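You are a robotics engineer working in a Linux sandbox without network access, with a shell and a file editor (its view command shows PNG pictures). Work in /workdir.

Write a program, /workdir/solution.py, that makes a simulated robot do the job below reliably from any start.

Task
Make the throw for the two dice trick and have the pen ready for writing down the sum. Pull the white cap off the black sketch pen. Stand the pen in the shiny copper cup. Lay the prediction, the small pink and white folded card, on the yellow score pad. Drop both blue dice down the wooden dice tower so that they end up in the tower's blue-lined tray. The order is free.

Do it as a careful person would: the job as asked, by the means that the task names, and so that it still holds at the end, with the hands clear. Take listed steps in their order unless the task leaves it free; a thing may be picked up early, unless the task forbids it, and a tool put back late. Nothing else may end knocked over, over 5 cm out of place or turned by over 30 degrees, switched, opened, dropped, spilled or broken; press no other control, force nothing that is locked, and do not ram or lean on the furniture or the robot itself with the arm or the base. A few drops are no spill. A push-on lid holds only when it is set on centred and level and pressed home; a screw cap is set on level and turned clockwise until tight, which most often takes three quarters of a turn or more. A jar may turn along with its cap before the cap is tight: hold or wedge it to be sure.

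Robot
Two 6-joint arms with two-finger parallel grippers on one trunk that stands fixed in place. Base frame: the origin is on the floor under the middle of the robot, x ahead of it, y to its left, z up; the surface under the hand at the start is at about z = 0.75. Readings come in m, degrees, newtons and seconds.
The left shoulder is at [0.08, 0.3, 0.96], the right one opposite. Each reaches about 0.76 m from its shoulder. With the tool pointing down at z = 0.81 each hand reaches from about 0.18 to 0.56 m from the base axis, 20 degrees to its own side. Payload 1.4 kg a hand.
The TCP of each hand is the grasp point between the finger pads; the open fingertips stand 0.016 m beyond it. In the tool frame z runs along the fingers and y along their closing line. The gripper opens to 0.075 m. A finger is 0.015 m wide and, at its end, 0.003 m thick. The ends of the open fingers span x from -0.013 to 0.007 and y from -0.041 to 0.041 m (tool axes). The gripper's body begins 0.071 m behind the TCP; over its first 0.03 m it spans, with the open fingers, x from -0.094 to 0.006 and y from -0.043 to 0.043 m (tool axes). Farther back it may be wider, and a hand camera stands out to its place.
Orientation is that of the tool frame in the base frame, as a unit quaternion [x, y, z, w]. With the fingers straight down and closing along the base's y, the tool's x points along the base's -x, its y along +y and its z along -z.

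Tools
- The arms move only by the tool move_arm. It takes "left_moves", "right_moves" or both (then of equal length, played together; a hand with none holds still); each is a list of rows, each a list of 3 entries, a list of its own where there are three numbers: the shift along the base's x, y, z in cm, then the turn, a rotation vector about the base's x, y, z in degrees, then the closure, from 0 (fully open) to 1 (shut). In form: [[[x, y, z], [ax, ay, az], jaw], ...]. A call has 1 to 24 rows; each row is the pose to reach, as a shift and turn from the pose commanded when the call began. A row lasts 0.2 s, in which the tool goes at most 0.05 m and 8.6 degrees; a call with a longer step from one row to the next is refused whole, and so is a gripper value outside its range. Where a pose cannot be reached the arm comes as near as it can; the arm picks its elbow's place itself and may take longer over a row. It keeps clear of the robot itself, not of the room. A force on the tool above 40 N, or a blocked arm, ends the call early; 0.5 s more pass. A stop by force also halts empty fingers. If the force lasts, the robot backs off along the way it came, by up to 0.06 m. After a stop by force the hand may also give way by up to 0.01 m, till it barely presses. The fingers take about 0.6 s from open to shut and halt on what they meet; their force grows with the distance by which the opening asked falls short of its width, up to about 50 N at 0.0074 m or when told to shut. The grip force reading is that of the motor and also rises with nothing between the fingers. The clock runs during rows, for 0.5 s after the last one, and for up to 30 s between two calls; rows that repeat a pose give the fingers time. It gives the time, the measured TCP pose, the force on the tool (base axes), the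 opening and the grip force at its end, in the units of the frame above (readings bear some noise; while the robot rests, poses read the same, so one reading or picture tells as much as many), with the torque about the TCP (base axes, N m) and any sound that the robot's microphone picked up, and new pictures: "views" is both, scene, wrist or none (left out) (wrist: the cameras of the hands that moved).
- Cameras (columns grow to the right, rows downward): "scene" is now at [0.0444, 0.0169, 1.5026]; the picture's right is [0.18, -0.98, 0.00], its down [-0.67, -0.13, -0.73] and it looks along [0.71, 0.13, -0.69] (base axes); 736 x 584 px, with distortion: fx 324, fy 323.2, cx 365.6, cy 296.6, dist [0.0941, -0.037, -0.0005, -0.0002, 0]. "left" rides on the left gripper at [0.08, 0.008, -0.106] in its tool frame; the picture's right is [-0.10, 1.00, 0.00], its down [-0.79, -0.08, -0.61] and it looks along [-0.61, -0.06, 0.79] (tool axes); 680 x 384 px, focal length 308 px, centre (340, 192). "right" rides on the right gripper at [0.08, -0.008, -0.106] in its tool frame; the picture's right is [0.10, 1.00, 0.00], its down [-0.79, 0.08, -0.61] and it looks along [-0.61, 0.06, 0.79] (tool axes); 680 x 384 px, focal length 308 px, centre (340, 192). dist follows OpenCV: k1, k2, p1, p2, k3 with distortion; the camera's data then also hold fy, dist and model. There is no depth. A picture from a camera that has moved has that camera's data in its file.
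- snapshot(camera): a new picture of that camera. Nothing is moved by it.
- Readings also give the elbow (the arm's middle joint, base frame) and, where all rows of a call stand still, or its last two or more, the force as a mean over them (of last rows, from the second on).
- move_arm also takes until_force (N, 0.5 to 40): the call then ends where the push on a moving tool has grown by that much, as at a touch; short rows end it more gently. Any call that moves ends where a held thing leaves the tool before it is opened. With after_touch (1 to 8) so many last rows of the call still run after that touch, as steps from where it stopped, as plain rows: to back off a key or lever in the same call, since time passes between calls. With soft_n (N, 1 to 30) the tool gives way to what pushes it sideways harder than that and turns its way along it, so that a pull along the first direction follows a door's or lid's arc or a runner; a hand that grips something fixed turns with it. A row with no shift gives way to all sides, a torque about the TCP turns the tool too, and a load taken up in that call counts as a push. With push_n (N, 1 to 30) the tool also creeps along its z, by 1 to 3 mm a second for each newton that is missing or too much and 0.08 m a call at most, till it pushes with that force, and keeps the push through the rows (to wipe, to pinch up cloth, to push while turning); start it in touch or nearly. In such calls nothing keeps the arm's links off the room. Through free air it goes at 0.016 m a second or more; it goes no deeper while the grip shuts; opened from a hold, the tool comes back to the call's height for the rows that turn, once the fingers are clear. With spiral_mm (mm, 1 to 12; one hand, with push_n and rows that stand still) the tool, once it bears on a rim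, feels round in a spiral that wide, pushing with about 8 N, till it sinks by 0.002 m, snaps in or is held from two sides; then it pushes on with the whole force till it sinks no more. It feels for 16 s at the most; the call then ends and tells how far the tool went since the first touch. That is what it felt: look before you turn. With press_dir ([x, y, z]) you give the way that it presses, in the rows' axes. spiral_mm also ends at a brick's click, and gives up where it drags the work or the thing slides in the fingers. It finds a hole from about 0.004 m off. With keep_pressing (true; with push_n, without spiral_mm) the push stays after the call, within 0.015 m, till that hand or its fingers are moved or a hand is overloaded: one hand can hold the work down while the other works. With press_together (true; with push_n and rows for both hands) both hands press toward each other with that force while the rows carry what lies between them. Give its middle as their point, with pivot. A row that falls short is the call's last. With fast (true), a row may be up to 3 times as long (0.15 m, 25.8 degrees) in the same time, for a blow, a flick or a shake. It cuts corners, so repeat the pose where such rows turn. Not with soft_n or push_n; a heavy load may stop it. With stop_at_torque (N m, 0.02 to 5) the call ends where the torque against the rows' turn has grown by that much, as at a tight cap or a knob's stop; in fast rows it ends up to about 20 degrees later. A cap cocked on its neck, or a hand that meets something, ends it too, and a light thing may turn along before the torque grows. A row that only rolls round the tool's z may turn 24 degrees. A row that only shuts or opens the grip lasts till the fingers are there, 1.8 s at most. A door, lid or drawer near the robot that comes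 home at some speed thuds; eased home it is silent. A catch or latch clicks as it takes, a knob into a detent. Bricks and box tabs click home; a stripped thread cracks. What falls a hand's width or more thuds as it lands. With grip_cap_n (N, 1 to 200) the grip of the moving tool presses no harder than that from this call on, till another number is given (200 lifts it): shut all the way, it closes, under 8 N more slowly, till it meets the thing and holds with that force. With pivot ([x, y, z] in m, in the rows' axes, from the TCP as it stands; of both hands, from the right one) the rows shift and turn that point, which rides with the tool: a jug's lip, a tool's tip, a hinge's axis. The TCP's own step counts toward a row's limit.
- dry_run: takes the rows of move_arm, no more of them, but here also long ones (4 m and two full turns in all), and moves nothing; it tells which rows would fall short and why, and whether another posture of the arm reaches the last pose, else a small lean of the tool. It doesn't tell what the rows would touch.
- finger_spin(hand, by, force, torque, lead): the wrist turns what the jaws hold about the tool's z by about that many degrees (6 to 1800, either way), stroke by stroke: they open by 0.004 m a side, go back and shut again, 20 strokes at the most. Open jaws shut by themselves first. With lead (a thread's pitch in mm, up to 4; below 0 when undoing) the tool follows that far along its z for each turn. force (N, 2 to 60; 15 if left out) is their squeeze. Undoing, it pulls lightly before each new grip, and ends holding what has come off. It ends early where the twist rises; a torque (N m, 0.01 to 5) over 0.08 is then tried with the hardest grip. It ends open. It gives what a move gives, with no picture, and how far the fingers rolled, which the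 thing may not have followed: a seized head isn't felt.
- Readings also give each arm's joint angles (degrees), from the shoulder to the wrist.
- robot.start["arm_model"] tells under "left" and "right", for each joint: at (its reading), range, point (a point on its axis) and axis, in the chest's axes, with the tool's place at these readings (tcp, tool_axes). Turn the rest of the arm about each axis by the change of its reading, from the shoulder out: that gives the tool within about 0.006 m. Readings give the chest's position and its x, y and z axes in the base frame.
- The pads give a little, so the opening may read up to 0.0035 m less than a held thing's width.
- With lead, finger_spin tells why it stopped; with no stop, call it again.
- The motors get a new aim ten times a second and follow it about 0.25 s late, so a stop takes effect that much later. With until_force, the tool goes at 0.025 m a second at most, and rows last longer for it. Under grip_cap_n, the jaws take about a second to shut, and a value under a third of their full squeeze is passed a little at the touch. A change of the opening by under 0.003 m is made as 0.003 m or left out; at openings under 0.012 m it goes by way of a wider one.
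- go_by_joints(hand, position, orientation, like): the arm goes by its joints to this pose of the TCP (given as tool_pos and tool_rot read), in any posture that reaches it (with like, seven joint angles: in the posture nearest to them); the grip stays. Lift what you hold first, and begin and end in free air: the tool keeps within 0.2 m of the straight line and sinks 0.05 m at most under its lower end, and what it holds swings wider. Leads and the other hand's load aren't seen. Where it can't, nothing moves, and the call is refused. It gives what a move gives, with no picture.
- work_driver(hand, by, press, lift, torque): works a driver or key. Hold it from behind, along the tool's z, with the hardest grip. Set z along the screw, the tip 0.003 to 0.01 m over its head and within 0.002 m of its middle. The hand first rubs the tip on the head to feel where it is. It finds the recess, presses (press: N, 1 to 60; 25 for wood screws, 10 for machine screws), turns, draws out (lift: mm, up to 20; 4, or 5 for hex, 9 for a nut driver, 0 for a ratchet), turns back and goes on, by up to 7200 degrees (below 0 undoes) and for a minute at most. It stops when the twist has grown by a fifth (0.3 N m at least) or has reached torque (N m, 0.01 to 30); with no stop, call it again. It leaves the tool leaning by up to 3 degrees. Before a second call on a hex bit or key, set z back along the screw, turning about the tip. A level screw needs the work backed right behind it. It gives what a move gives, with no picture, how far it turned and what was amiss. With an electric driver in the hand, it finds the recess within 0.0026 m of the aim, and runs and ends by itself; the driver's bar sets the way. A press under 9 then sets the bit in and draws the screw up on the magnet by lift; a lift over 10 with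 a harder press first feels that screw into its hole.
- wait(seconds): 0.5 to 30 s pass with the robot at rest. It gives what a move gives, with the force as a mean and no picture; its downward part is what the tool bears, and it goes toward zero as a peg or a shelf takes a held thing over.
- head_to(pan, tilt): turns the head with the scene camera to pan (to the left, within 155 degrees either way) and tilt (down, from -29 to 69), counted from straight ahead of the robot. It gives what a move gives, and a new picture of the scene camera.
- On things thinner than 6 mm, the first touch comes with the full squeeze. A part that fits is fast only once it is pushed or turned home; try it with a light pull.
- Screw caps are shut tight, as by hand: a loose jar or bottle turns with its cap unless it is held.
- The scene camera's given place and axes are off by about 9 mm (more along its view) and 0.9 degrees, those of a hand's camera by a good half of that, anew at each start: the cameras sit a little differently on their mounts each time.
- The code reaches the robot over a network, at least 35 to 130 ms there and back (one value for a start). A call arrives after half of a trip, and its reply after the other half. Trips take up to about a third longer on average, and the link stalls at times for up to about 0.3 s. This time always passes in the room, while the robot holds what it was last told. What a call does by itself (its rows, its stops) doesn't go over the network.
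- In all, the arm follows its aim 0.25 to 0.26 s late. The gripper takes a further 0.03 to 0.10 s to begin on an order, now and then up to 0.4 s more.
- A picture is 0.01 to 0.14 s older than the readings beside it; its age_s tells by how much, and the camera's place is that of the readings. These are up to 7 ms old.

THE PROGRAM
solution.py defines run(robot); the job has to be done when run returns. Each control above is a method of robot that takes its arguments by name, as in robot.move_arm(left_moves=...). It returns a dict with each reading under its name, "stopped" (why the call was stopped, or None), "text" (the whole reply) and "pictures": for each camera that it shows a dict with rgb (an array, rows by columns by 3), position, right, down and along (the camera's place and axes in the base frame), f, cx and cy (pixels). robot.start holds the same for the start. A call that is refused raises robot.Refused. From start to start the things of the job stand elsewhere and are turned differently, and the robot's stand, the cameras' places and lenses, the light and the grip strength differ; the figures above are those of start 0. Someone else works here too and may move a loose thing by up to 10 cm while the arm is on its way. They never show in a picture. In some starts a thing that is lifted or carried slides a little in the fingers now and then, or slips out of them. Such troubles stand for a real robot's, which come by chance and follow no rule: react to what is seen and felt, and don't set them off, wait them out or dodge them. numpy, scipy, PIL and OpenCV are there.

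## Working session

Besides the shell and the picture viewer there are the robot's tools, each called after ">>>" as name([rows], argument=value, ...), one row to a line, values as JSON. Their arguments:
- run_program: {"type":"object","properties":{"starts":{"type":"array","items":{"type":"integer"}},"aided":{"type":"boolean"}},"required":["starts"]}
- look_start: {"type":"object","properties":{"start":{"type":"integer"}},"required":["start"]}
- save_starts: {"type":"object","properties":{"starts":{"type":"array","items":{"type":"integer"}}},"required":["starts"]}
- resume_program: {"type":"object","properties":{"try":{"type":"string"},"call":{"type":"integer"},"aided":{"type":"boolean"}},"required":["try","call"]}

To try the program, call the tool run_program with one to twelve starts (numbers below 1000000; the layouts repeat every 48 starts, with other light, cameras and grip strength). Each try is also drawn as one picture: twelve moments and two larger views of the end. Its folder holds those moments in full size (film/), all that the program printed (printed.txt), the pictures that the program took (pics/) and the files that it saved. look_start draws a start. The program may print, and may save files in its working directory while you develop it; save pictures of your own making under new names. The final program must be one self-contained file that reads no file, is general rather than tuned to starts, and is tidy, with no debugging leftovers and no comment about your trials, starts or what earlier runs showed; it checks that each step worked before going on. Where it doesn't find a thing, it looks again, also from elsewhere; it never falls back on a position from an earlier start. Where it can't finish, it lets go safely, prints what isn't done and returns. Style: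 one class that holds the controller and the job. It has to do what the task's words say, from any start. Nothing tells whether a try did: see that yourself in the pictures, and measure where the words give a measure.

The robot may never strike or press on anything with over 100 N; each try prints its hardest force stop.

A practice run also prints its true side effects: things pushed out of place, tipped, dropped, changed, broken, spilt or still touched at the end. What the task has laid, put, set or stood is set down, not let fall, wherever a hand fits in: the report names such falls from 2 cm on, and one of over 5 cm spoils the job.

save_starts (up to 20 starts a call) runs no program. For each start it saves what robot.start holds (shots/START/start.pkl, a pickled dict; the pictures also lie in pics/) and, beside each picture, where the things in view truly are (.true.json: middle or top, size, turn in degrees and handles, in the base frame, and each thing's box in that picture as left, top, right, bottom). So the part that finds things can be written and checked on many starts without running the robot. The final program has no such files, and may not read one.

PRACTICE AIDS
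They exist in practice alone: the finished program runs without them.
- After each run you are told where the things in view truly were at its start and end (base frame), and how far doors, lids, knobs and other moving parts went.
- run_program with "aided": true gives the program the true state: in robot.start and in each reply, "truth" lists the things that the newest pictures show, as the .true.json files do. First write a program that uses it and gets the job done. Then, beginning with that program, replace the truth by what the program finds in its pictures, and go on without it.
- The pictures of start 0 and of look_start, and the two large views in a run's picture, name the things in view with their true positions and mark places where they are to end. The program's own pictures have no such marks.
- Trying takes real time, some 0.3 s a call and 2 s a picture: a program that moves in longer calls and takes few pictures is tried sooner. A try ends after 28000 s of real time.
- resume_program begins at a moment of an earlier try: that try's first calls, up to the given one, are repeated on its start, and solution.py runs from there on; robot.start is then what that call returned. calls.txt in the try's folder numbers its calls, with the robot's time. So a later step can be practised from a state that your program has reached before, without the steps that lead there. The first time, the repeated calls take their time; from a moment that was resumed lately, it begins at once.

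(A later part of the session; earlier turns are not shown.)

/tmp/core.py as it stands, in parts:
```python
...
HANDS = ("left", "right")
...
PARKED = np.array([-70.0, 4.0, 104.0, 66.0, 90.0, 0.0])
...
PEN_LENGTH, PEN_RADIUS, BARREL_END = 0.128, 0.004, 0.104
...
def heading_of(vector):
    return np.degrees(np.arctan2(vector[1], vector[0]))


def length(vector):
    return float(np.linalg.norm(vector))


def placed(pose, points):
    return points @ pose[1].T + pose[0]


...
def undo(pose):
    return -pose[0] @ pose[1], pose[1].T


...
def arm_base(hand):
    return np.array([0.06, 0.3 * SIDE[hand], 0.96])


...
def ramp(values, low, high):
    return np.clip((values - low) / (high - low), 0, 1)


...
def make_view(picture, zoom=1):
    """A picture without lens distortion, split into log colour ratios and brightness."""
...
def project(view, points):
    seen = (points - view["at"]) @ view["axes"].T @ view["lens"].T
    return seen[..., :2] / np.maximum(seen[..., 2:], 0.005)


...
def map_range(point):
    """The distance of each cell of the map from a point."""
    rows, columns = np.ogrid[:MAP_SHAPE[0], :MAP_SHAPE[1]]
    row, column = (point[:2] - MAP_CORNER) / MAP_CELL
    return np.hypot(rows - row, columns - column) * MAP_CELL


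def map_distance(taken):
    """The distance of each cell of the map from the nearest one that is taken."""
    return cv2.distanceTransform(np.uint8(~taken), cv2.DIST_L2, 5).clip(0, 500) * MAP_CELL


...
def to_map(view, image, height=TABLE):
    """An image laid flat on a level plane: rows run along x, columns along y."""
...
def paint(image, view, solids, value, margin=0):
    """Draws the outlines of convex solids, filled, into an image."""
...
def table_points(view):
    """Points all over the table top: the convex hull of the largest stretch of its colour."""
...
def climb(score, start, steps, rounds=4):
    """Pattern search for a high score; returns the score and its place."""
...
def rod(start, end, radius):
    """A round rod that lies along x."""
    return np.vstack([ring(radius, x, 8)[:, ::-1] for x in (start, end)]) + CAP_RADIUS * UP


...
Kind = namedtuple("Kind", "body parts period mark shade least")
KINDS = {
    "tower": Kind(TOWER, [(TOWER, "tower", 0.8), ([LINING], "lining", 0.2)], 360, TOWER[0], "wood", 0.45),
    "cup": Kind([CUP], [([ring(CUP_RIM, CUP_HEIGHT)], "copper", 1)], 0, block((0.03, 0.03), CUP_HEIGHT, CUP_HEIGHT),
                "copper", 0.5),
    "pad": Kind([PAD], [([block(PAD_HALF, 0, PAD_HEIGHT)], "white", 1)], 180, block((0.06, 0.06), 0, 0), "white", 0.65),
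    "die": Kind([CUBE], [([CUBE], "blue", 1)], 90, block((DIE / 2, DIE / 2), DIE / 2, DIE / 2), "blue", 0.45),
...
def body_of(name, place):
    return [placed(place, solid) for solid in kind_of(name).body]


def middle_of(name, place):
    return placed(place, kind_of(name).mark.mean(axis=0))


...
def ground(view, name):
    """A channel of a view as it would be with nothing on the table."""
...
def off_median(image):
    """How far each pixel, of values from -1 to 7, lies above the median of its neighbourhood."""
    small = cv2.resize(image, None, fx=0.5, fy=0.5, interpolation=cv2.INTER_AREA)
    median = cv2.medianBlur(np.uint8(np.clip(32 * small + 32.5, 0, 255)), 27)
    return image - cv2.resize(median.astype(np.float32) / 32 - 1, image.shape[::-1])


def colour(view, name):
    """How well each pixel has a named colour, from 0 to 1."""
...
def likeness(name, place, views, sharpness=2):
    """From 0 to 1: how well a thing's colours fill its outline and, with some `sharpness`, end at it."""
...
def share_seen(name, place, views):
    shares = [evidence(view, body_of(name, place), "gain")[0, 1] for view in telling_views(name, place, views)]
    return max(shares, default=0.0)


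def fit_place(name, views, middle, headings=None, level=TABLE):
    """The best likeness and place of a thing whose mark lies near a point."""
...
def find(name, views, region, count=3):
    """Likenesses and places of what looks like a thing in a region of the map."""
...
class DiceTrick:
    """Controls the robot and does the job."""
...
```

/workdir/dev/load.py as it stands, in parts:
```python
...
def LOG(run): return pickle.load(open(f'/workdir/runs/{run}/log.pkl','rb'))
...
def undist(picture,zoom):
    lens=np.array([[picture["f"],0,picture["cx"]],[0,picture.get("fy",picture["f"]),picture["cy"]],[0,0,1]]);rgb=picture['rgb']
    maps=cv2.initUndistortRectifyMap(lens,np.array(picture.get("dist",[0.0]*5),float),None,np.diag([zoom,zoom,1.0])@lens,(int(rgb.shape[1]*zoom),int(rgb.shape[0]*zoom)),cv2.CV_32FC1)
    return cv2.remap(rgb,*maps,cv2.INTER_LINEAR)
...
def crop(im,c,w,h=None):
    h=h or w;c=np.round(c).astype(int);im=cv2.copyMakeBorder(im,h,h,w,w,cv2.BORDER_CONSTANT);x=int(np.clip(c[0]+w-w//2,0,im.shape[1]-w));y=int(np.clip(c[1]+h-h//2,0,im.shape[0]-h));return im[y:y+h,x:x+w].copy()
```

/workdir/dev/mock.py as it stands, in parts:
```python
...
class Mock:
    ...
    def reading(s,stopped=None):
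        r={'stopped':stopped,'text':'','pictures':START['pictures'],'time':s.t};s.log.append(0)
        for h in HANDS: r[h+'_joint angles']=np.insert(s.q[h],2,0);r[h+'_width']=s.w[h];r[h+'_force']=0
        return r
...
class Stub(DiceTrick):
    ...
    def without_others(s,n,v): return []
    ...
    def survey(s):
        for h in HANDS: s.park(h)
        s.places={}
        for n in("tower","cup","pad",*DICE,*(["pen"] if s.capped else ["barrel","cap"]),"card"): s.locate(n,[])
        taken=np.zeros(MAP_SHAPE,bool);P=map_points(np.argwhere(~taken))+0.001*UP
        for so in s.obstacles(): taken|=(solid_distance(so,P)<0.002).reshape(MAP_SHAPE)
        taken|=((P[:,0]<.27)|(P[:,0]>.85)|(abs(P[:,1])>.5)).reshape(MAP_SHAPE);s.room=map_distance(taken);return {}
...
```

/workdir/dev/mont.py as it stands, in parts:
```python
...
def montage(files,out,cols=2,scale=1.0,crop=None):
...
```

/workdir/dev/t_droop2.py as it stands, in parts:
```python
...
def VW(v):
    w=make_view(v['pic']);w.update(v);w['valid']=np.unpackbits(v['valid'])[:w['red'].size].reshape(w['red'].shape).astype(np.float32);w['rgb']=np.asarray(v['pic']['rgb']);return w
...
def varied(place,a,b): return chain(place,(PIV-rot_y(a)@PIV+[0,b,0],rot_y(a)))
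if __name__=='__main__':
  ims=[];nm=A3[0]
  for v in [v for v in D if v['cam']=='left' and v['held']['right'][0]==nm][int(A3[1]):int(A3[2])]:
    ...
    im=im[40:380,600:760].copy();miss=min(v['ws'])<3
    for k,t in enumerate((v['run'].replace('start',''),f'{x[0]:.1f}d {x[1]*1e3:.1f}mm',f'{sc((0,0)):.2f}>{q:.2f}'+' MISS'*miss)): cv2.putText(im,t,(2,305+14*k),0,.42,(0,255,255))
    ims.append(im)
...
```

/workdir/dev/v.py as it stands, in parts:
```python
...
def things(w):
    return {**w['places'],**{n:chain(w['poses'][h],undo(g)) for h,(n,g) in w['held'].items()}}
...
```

View /workdir/view/a.png

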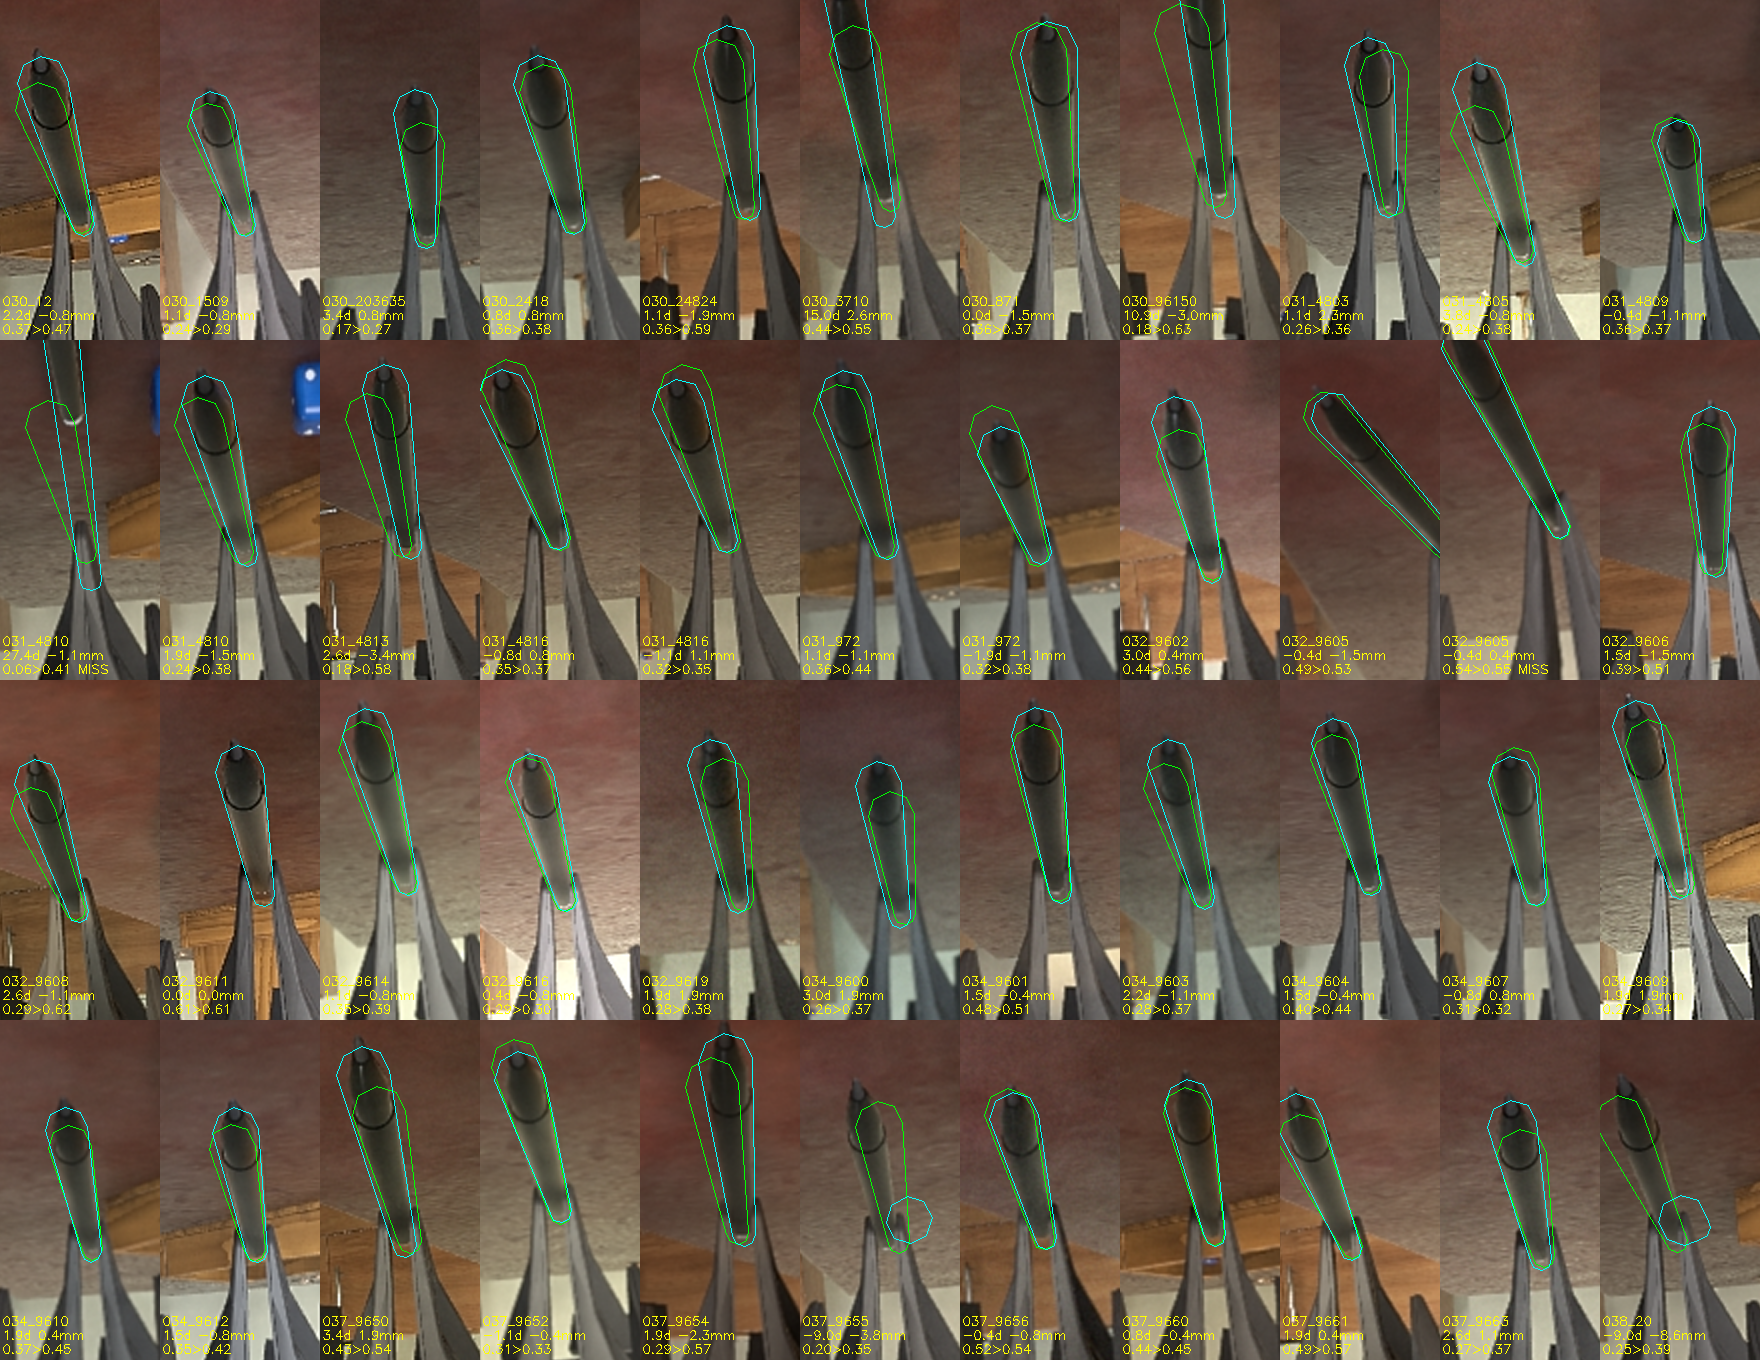

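```bash
cd /workdir && cat > dev/t_droop3.py <<'EOF'
import sys;B3=sys.argv[1:]
exec(open('/workdir/dev/t_droop2.py').read().split("if __name__=='__main__':\n  ims")[0])
NOSE=rod(float(B3[0]),float(B3[1]),PEN_RADIUS)
KINDS['nose']=Kind([NOSE],[([NOSE],B3[2],1)],360,NOSE,'thin',.45)
ims=[];R=[]
for v in [v for v in D if v['cam']=='left' and v['held']['right'][0]=='barrel']:
    w=VW(v);place=things(w)['barrel']
    sc=lambda x:likeness('nose',varied(place,*x),[w])
    G={x:sc(x) for x in product(range(-12,31,3),np.arange(-3,4)*.003)}
    g=max(G,key=G.get);q,x=climb(sc,g,(1.5,.0015),3);alt=max(s for k,s in G.items() if abs(k[0]-x[0])>7)
    R.append((round(x[0]),round(q,2),round(alt,2)))
    if abs(x[0])>4 or q-alt<.12:
        im=bgr(w).copy()
        for p,col in((place,(0,255,0)),(varied(place,*x),(255,255,0))): cv2.polylines(im,[cv2.convexHull(((project(w,placed(p,NOSE))+.5)).astype(np.int32))],True,col,1)
        im=cv2.resize(im[0:190,290:390],None,fx=2,fy=2)
        for k,t in enumerate((v['run'].replace('start',''),f'{x[0]:.1f}d {x[1]*1e3:.1f}mm',f'{q:.2f} alt {alt:.2f}')): cv2.putText(im,t,(2,345+14*k),0,.42,(0,255,255))
        ims.append(im)
R=np.array(R);print(B3,'droop',sorted(R[:,0].astype(int).tolist()),'q',np.percentile(R[:,1],[0,10,50]),'margin',np.percentile(R[:,1]-R[:,2],[0,10,50]))
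montage(ims[:18],'view/a.png',9)
EOF
for a in "0.06 0.124 thin" "0.085 0.124 thin" "0.085 0.124 dull" "0.075 0.124 thin"; do python3 dev/t_droop3.py $a; done
```

```text
['0.06', '0.124', 'thin'] droop [-9, -9, -9, -7, -1, 0, 0, 0, 0, 0, 0, 0, 0, 0, 0, 1, 1, 1, 2, 2, 2, 2, 2, 2, 2, 2, 2, 2, 2, 2, 2, 2, 2, 3, 3, 3, 3, 3, 3, 3, 3, 3, 3, 3, 3, 3, 3, 3, 3, 4, 4, 4, 4, 5, 5, 5, 6, 13, 16, 17, 36] q [0.3  0.39 0.49] margin [0.03 0.06 0.16]
['0.085', '0.124', 'thin'] droop [-9, -9, -7, -1, 0, 0, 0, 0, 0, 0, 0, 0, 0, 0, 0, 0, 1, 1, 2, 2, 2, 2, 2, 2, 2, 2, 2, 2, 2, 2, 2, 2, 2, 2, 2, 2, 3, 3, 3, 3, 3, 3, 3, 3, 3, 3, 3, 3, 3, 3, 4, 4, 4, 4, 5, 5, 5, 5, 6, 6, 19] q [0.3 0.4 0.5] margin [0.03 0.07 0.19]
['0.085', '0.124', 'dull'] droop [-12, -9, -9, -9, -9, -8, -7, -1, 0, 0, 0, 0, 0, 0, 0, 0, 0, 0, 0, 0, 1, 1, 1, 1, 2, 2, 2, 2, 2, 2, 2, 2, 2, 2, 2, 2, 2, 2, 3, 3, 3, 3, 3, 3, 3, 3, 3, 3, 3, 3, 3, 4, 4, 4, 4, 5, 5, 5, 6, 6, 19] q [0.28 0.38 0.47] margin [0.02 0.07 0.16]
['0.075', '0.124', 'thin'] droop [-9, -9, -9, -7, -1, 0, 0, 0, 0, 0, 0, 0, 0, 0, 0, 0, 1, 1, 2, 2, 2, 2, 2, 2, 2, 2, 2, 2, 2, 2, 2, 3, 3, 3, 3, 3, 3, 3, 3, 3, 3, 3, 3, 3, 3, 3, 3, 3, 3, 4, 4, 4, 4, 4, 5, 5, 5, 6, 12, 13, 27] q [0.29 0.39 0.49] margin [0.03 0.07 0.18]
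```

View /workdir/view/a.png

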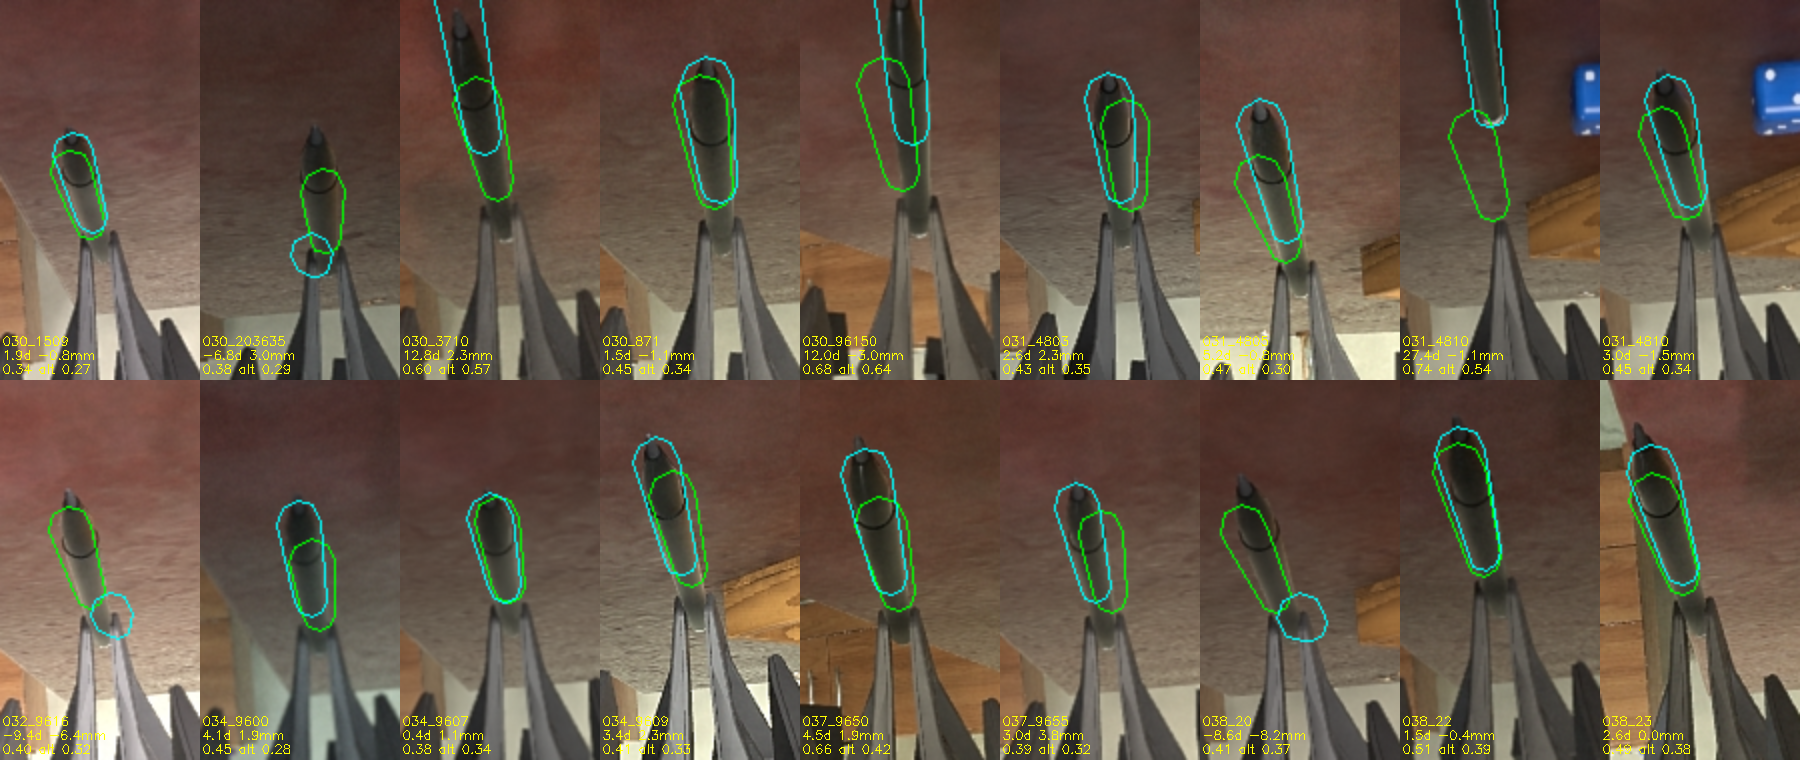

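```bash
cd /workdir && cat > dev/t_surv.py <<'EOF'
"""survey on a saved scene picture: t_surv.py run pic capped"""
import sys;B3=sys.argv[1:];sys.argv=['x','0','0']
exec(open('/workdir/dev/mock.py').read().split("class Stub")[0])
from PIL import Image
def PIC(run,n):
    p=json.load(open(f'/workdir/runs/{run}/pics/{n}.json'));p['rgb']=np.asarray(Image.open(f'/workdir/runs/{run}/pics/{n}.png').convert('RGB'));return p
def surveyed(run,n,capped):
    M=Mock(1,np.random.default_rng(0),'');d=DiceTrick(M);M.d=d
    for h in HANDS: M.q[h]=PARKED.copy()
    d.reading=M.reading();p=PIC(run,n);d.backdrop=make_view(PIC(run,'004_scene'),2);d.given_head=d.backdrop['at'],d.backdrop['axes'];d.table=table_points(d.backdrop)
    M.snapshot=lambda camera:{'pictures':{'scene':p}};d.capped=capped
    v=d.survey();v['rgb']=undist(p,2);return d,v
if __name__=='__main__':
    d,v=surveyed(B3[0],B3[1],int(B3[2]))
    for n,p in d.places.items(): print(n,middle_of(n,p).round(3),round(heading_of(p[1][:,0])),round(likeness(n,p,d.without_others(n,[v])),2))
    nm='pen' if int(B3[2]) else 'barrel';P=dict(d.places)
    for k in(nm,'cap','card'): d.places.pop(k,None)
    print([(round(q,2),middle_of(nm,p).round(3),round(heading_of(p[1][:,0]))) for q,p in find(nm,d.without_others(nm,[v]),d.within_reach,4)])
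    ims=[bgr(v),cv2.cvtColor((colour(v,'thin')*255).astype(np.uint8),cv2.COLOR_GRAY2BGR)]
    for im in ims:
      for n,p in P.items():
        for so in body_of(n,p): cv2.polylines(im,[cv2.convexHull(project(v,so).astype(np.int32))],True,(0,255,0),1)
    c=project(v,np.array([.5,.05,.75]));montage([cv2.resize(crop(im,c,360,300),None,fx=2,fy=2) for im in ims],'view/a.png',2)
EOF
python3 dev/t_surv.py 042_start14431 268_scene 0
```

```text
tower [ 0.589 -0.296  0.865] 75 0.59
cup [0.423 0.22  0.831] 0 0.86
pad [0.604 0.168 0.75 ] 95 0.93
barrel [0.606 0.103 0.755] 5 0.55
cap [0.441 0.044 0.755] 149 0.69
[(np.float64(0.55), array([0.606, 0.103, 0.755]), 5), (np.float64(0.44), array([ 0.419, -0.003,  0.755]), 119), (np.float64(0.31), array([0.37 , 0.567, 0.755]), 2), (np.float64(0.55), array([0.606, 0.103, 0.755]), -175)]
```

View /workdir/view/a.png

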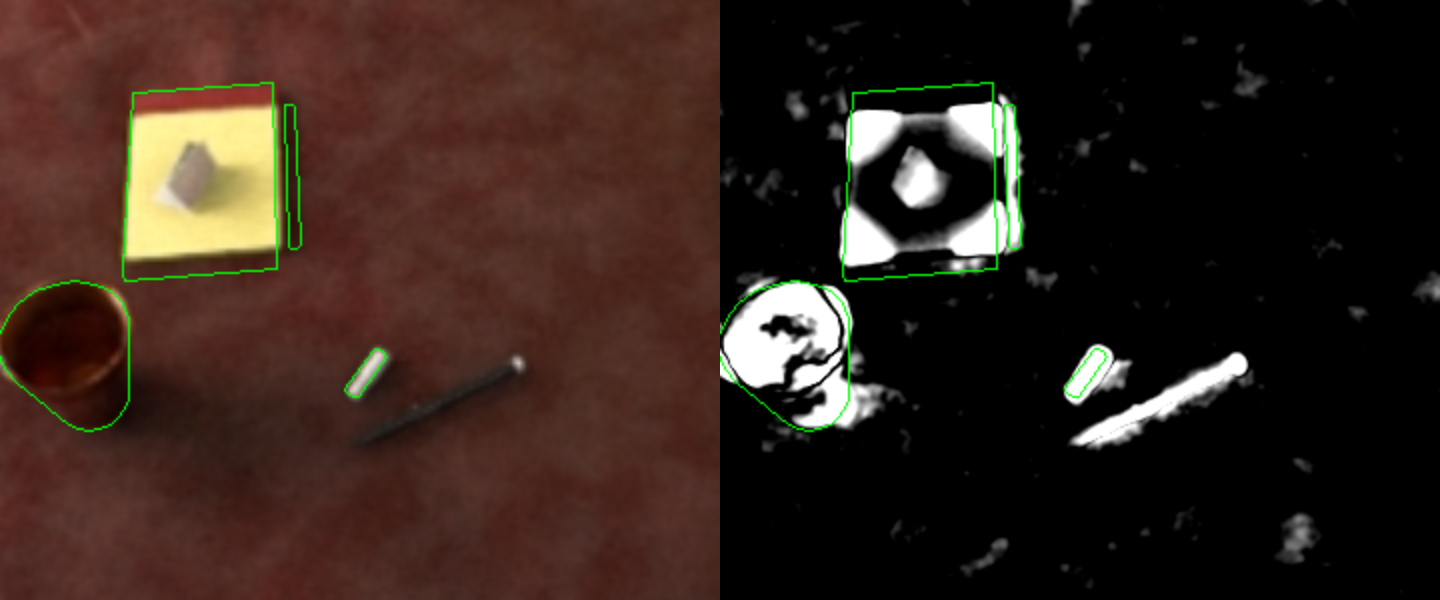

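```bash
cd /workdir && cat > dev/t_thin0.py <<'EOF'
import sys;A3=sys.argv[1:];sys.argv=['x']
exec(open('/workdir/dev/v.py').read().split("if __name__")[0])
out=[];rng=np.random.default_rng(0)
for f in sorted(glob.glob('/workdir/runs/02[178]*/views.pkl')+glob.glob('/workdir/runs/0[34]*/views.pkl')):
    run=f.split('/')[3]
    try: L,V=LOG(run),pickle.load(open(f,'rb'))
    except Exception as e: continue
    C={'scene':[],'hand':[],'barrel':[]}
    for i,v in enumerate(V or []):
        for nm in('pen','barrel'):
            if nm in v['places'] and 'poses' in v:
                nxt=[u for u in V[i+1:i+4] if nm in u['places']];pl=(nxt[-1] if nxt else v)['places'][nm]
                if length(pl[0]-v['places'][nm][0])>.02: continue
                w=dict(v,run=run,pic=L[v['call']][2]['pictures'][v['cam']],nm=nm,pl=pl)
                d=middle_of(nm,pl)-v['at'];c=d@v['axes'].T
                if v['cam']=='scene' or (c[2]>.05 and abs(c[0]/c[2])<.7 and abs(c[1]/c[2])<.5 and length(d)<.35): C['barrel' if nm=='barrel' else 'scene' if v['cam']=='scene' else 'hand'].append(w)
    out+=C['scene'][:1]+C['hand'][-3:]+C['barrel'][:6]
    del L,V
pickle.dump(out,open('/tmp/thin.pkl','wb'));print(len(out),Counter((v['cam']=='scene',v['nm']) for v in out))
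EOF
python3 dev/t_thin0.py; ls -la /tmp/thin.pkl
cat > dev/t_thin.py <<'EOF'
import sys;B3=sys.argv[1:];sys.argv=['x']
exec(open('/workdir/dev/v.py').read().split("if __name__")[0])
D=pickle.load(open('/tmp/thin.pkl','rb'))
def VW(v):
    z=2 if v['cam']=='scene' else 1;w=make_view(v['pic'],z);w.update(v);w['valid']=np.unpackbits(v['valid'])[:w['red'].size].reshape(w['red'].shape).astype(np.float32)
    paint(w['valid'],w,[s for n,p in v['places'].items() if n!=v['nm'] and n!='card' for s in body_of(n,p)],0,5);return w
def thin(w,k):
    red,light=w['red'],w['light'];c=ramp(np.abs(off_median(np.log(light))),.25,.5)
    g=[1,ramp(red,.45,.3),ramp(red,.35,.2),ramp(red/ground(w,'red'),.9,.6),ramp(red-np.maximum(ground(w,'red'),.4),-.04,-.18)][k]
    return np.maximum(colour(w,'dull'),c*g).astype(np.float32)
region=(map_range(np.array([.35,0]))<.57)&(np.minimum(*(map_range(arm_base(h)) for h in HANDS))<.72)
R=[]
for v in D[int(B3[0])::2]:
    w=VW(v);nm=v['nm'];m=middle_of(nm,v['pl']);row=[]
    if share_seen(nm,v['pl'],[w])<.6: continue
    for k in range(5):
        w['colours']['thin']=thin(w,k);q,p=fit_place(nm,[w],m,[heading_of(v['pl'][1][:,0])]);e=placed(undo(v['pl']),middle_of(nm,p))[1]*1e3;f=0
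        if v['cam']=='scene': f=max([q for q,p in find('barrel',[w],region&(map_range(m)>.09),3)],default=0)
        row.append((q,e,f))
    R.append((v['run'],v['call'],v['cam'],nm,row))
pickle.dump(R,open(f'/tmp/thinR{B3[0]}.pkl','wb'))
EOF
(timeout 560 python3 dev/t_thin.py 0 & timeout 560 python3 dev/t_thin.py 1; wait); cat > /tmp/rep.py <<'EOF'
import pickle,numpy as np
np.set_printoptions(precision=2,suppress=True)
R=sum((pickle.load(open(f'/tmp/thinR{i}.pkl','rb')) for i in(0,1)),[])
for sc in(1,0):
  for nm in('pen','barrel'):
    A=np.array([r[4] for r in R if (r[2]=='scene')==sc and r[3]==nm]);print('scene' if sc else 'hand',nm,len(A))
    for k in range(A.shape[1]): print('  ',k,'q',np.percentile(A[:,k,0],[0,5,25,50]),'|e|',np.percentile(abs(A[:,k,1]),[50,95,100]),'false',np.percentile(A[:,k,2],[50,90,100]))
EOF
python3 /tmp/rep.py
```

```text
324 Counter({(False, 'pen'): 200, (True, 'pen'): 76, (False, 'barrel'): 27, (True, 'barrel'): 21})
-rw-r--r-- 1 agent agent 331715822 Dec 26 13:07 /tmp/thin.pkl
scene pen 76
   0 q [0.46 0.55 0.58 0.61] |e| [0.   0.7  1.56] false [0.61 0.64 0.72]
   1 q [0.52 0.6  0.64 0.66] |e| [0.7  1.6  2.03] false [0.57 0.6  0.63]
   2 q [0.52 0.6  0.63 0.66] |e| [1.02 1.76 2.19] false [0.58 0.61 0.63]
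   3 q [0.53 0.61 0.64 0.66] |e| [0.7  1.45 2.03] false [0.58 0.6  0.63]
   4 q [0.54 0.61 0.64 0.66] |e| [0.63 1.29 1.88] false [0.58 0.6  0.63]
scene barrel 15
   0 q [0.39 0.39 0.43 0.48] |e| [0.38 3.62 3.62] false [0.62 0.65 0.65]
   1 q [0.46 0.5  0.53 0.62] |e| [0.38 2.36 2.62] false [0.6  0.65 0.66]
   2 q [0.46 0.5  0.53 0.63] |e| [0.5  2.36 2.62] false [0.61 0.65 0.66]
   3 q [0.46 0.51 0.54 0.62] |e| [0.5  2.44 2.87] false [0.61 0.64 0.66]
   4 q [0.47 0.51 0.54 0.62] |e| [0.5  2.52 2.87] false [0.61 0.64 0.66]
hand pen 194
   0 q [0.22 0.26 0.38 0.5 ] |e| [0.16 1.88 3.28] false [0. 0. 0.]
   1 q [0.21 0.24 0.37 0.52] |e| [0.47 1.88 3.28] false [0. 0. 0.]
   2 q [0.19 0.22 0.37 0.54] |e| [0.62 1.93 3.28] false [0. 0. 0.]
   3 q [0.18 0.22 0.37 0.54] |e| [0.55 2.03 3.75] false [0. 0. 0.]
   4 q [0.19 0.22 0.37 0.54] |e| [0.47 1.93 3.28] false [0. 0. 0.]
hand barrel 25
   0 q [0.27 0.36 0.43 0.58] |e| [0.5  5.35 5.5 ] false [0. 0. 0.]
   1 q [0.07 0.17 0.44 0.69] |e| [ 0.62 20.03 22.5 ] false [0. 0. 0.]
   2 q [0.07 0.15 0.44 0.69] |e| [ 0.62 20.03 22.5 ] false [0. 0. 0.]
   3 q [0.07 0.17 0.44 0.69] |e| [ 0.5  20.03 22.5 ] false [0. 0. 0.]
   4 q [0.07 0.17 0.44 0.69] |e| [ 0.5  20.03 22.5 ] false [0. 0. 0.]
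```

```bash
cd /workdir && cat > dev/t_thin2.py <<'EOF'
import sys
exec(open('/workdir/dev/t_thin.py').read().split("R=[]")[0])
R=sum((pickle.load(open(f'/tmp/thinR{i}.pkl','rb')) for i in(0,1)),[])
K={(r[0],r[1],r[2]):r[4] for r in R};ims=[]
bad=[v for v in D if (r:=K.get((v['run'],v['call'],v['cam']))) and v['cam']!='scene' and r[4][0]<r[0][0]-.06]
print(len(bad))
for v in bad[:6]:
    w=VW(v);r=K[v['run'],v['call'],v['cam']];c=project(w,middle_of(v['nm'],v['pl']));row=[]
    for im in (np.ascontiguousarray(v['pic']['rgb'][...,::-1]),*[cv2.cvtColor((thin(w,k)*255).astype(np.uint8),cv2.COLOR_GRAY2BGR) for k in(0,4)]):
        cv2.polylines(im,[cv2.convexHull(project(w,body_of(v['nm'],v['pl'])[0]).astype(np.int32))],True,(0,255,0),1);row.append(crop(im,c,220,220))
    cv2.putText(row[0],f"{v['run']} {v['call']} {r[0][0]:.2f}>{r[4][0]:.2f}",(2,12),0,.4,(0,255,255));ims+=row
sc=[v for v in D if v['cam']=='scene'][::8]
for v in sc:
    w=VW(v);w['colours']['thin']=thin(w,4);seen=to_map(w,w['valid']*0+np.unpackbits(v['valid'])[:w['red'].size].reshape(w['red'].shape).astype(np.float32))>.5
    q,p=max(find('barrel',[w],region&(map_distance(~seen)>.02)&(map_range(middle_of(v['nm'],v['pl']))>.09),3),key=first,default=(0,None))
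    if p is None: continue
    im=np.ascontiguousarray(undist(v['pic'],2)[...,::-1]);cv2.polylines(im,[cv2.convexHull(project(w,body_of('barrel',p)[0]).astype(np.int32))],True,(0,255,0),1)
    im=crop(im,project(w,middle_of('barrel',p)),220,220);cv2.putText(im,f"{v['run']} {v['call']} {q:.2f}",(2,12),0,.4,(0,255,255));ims.append(im)
montage(ims,'view/a.png',6)
EOF
python3 dev/t_thin2.py
```

```text
3
```

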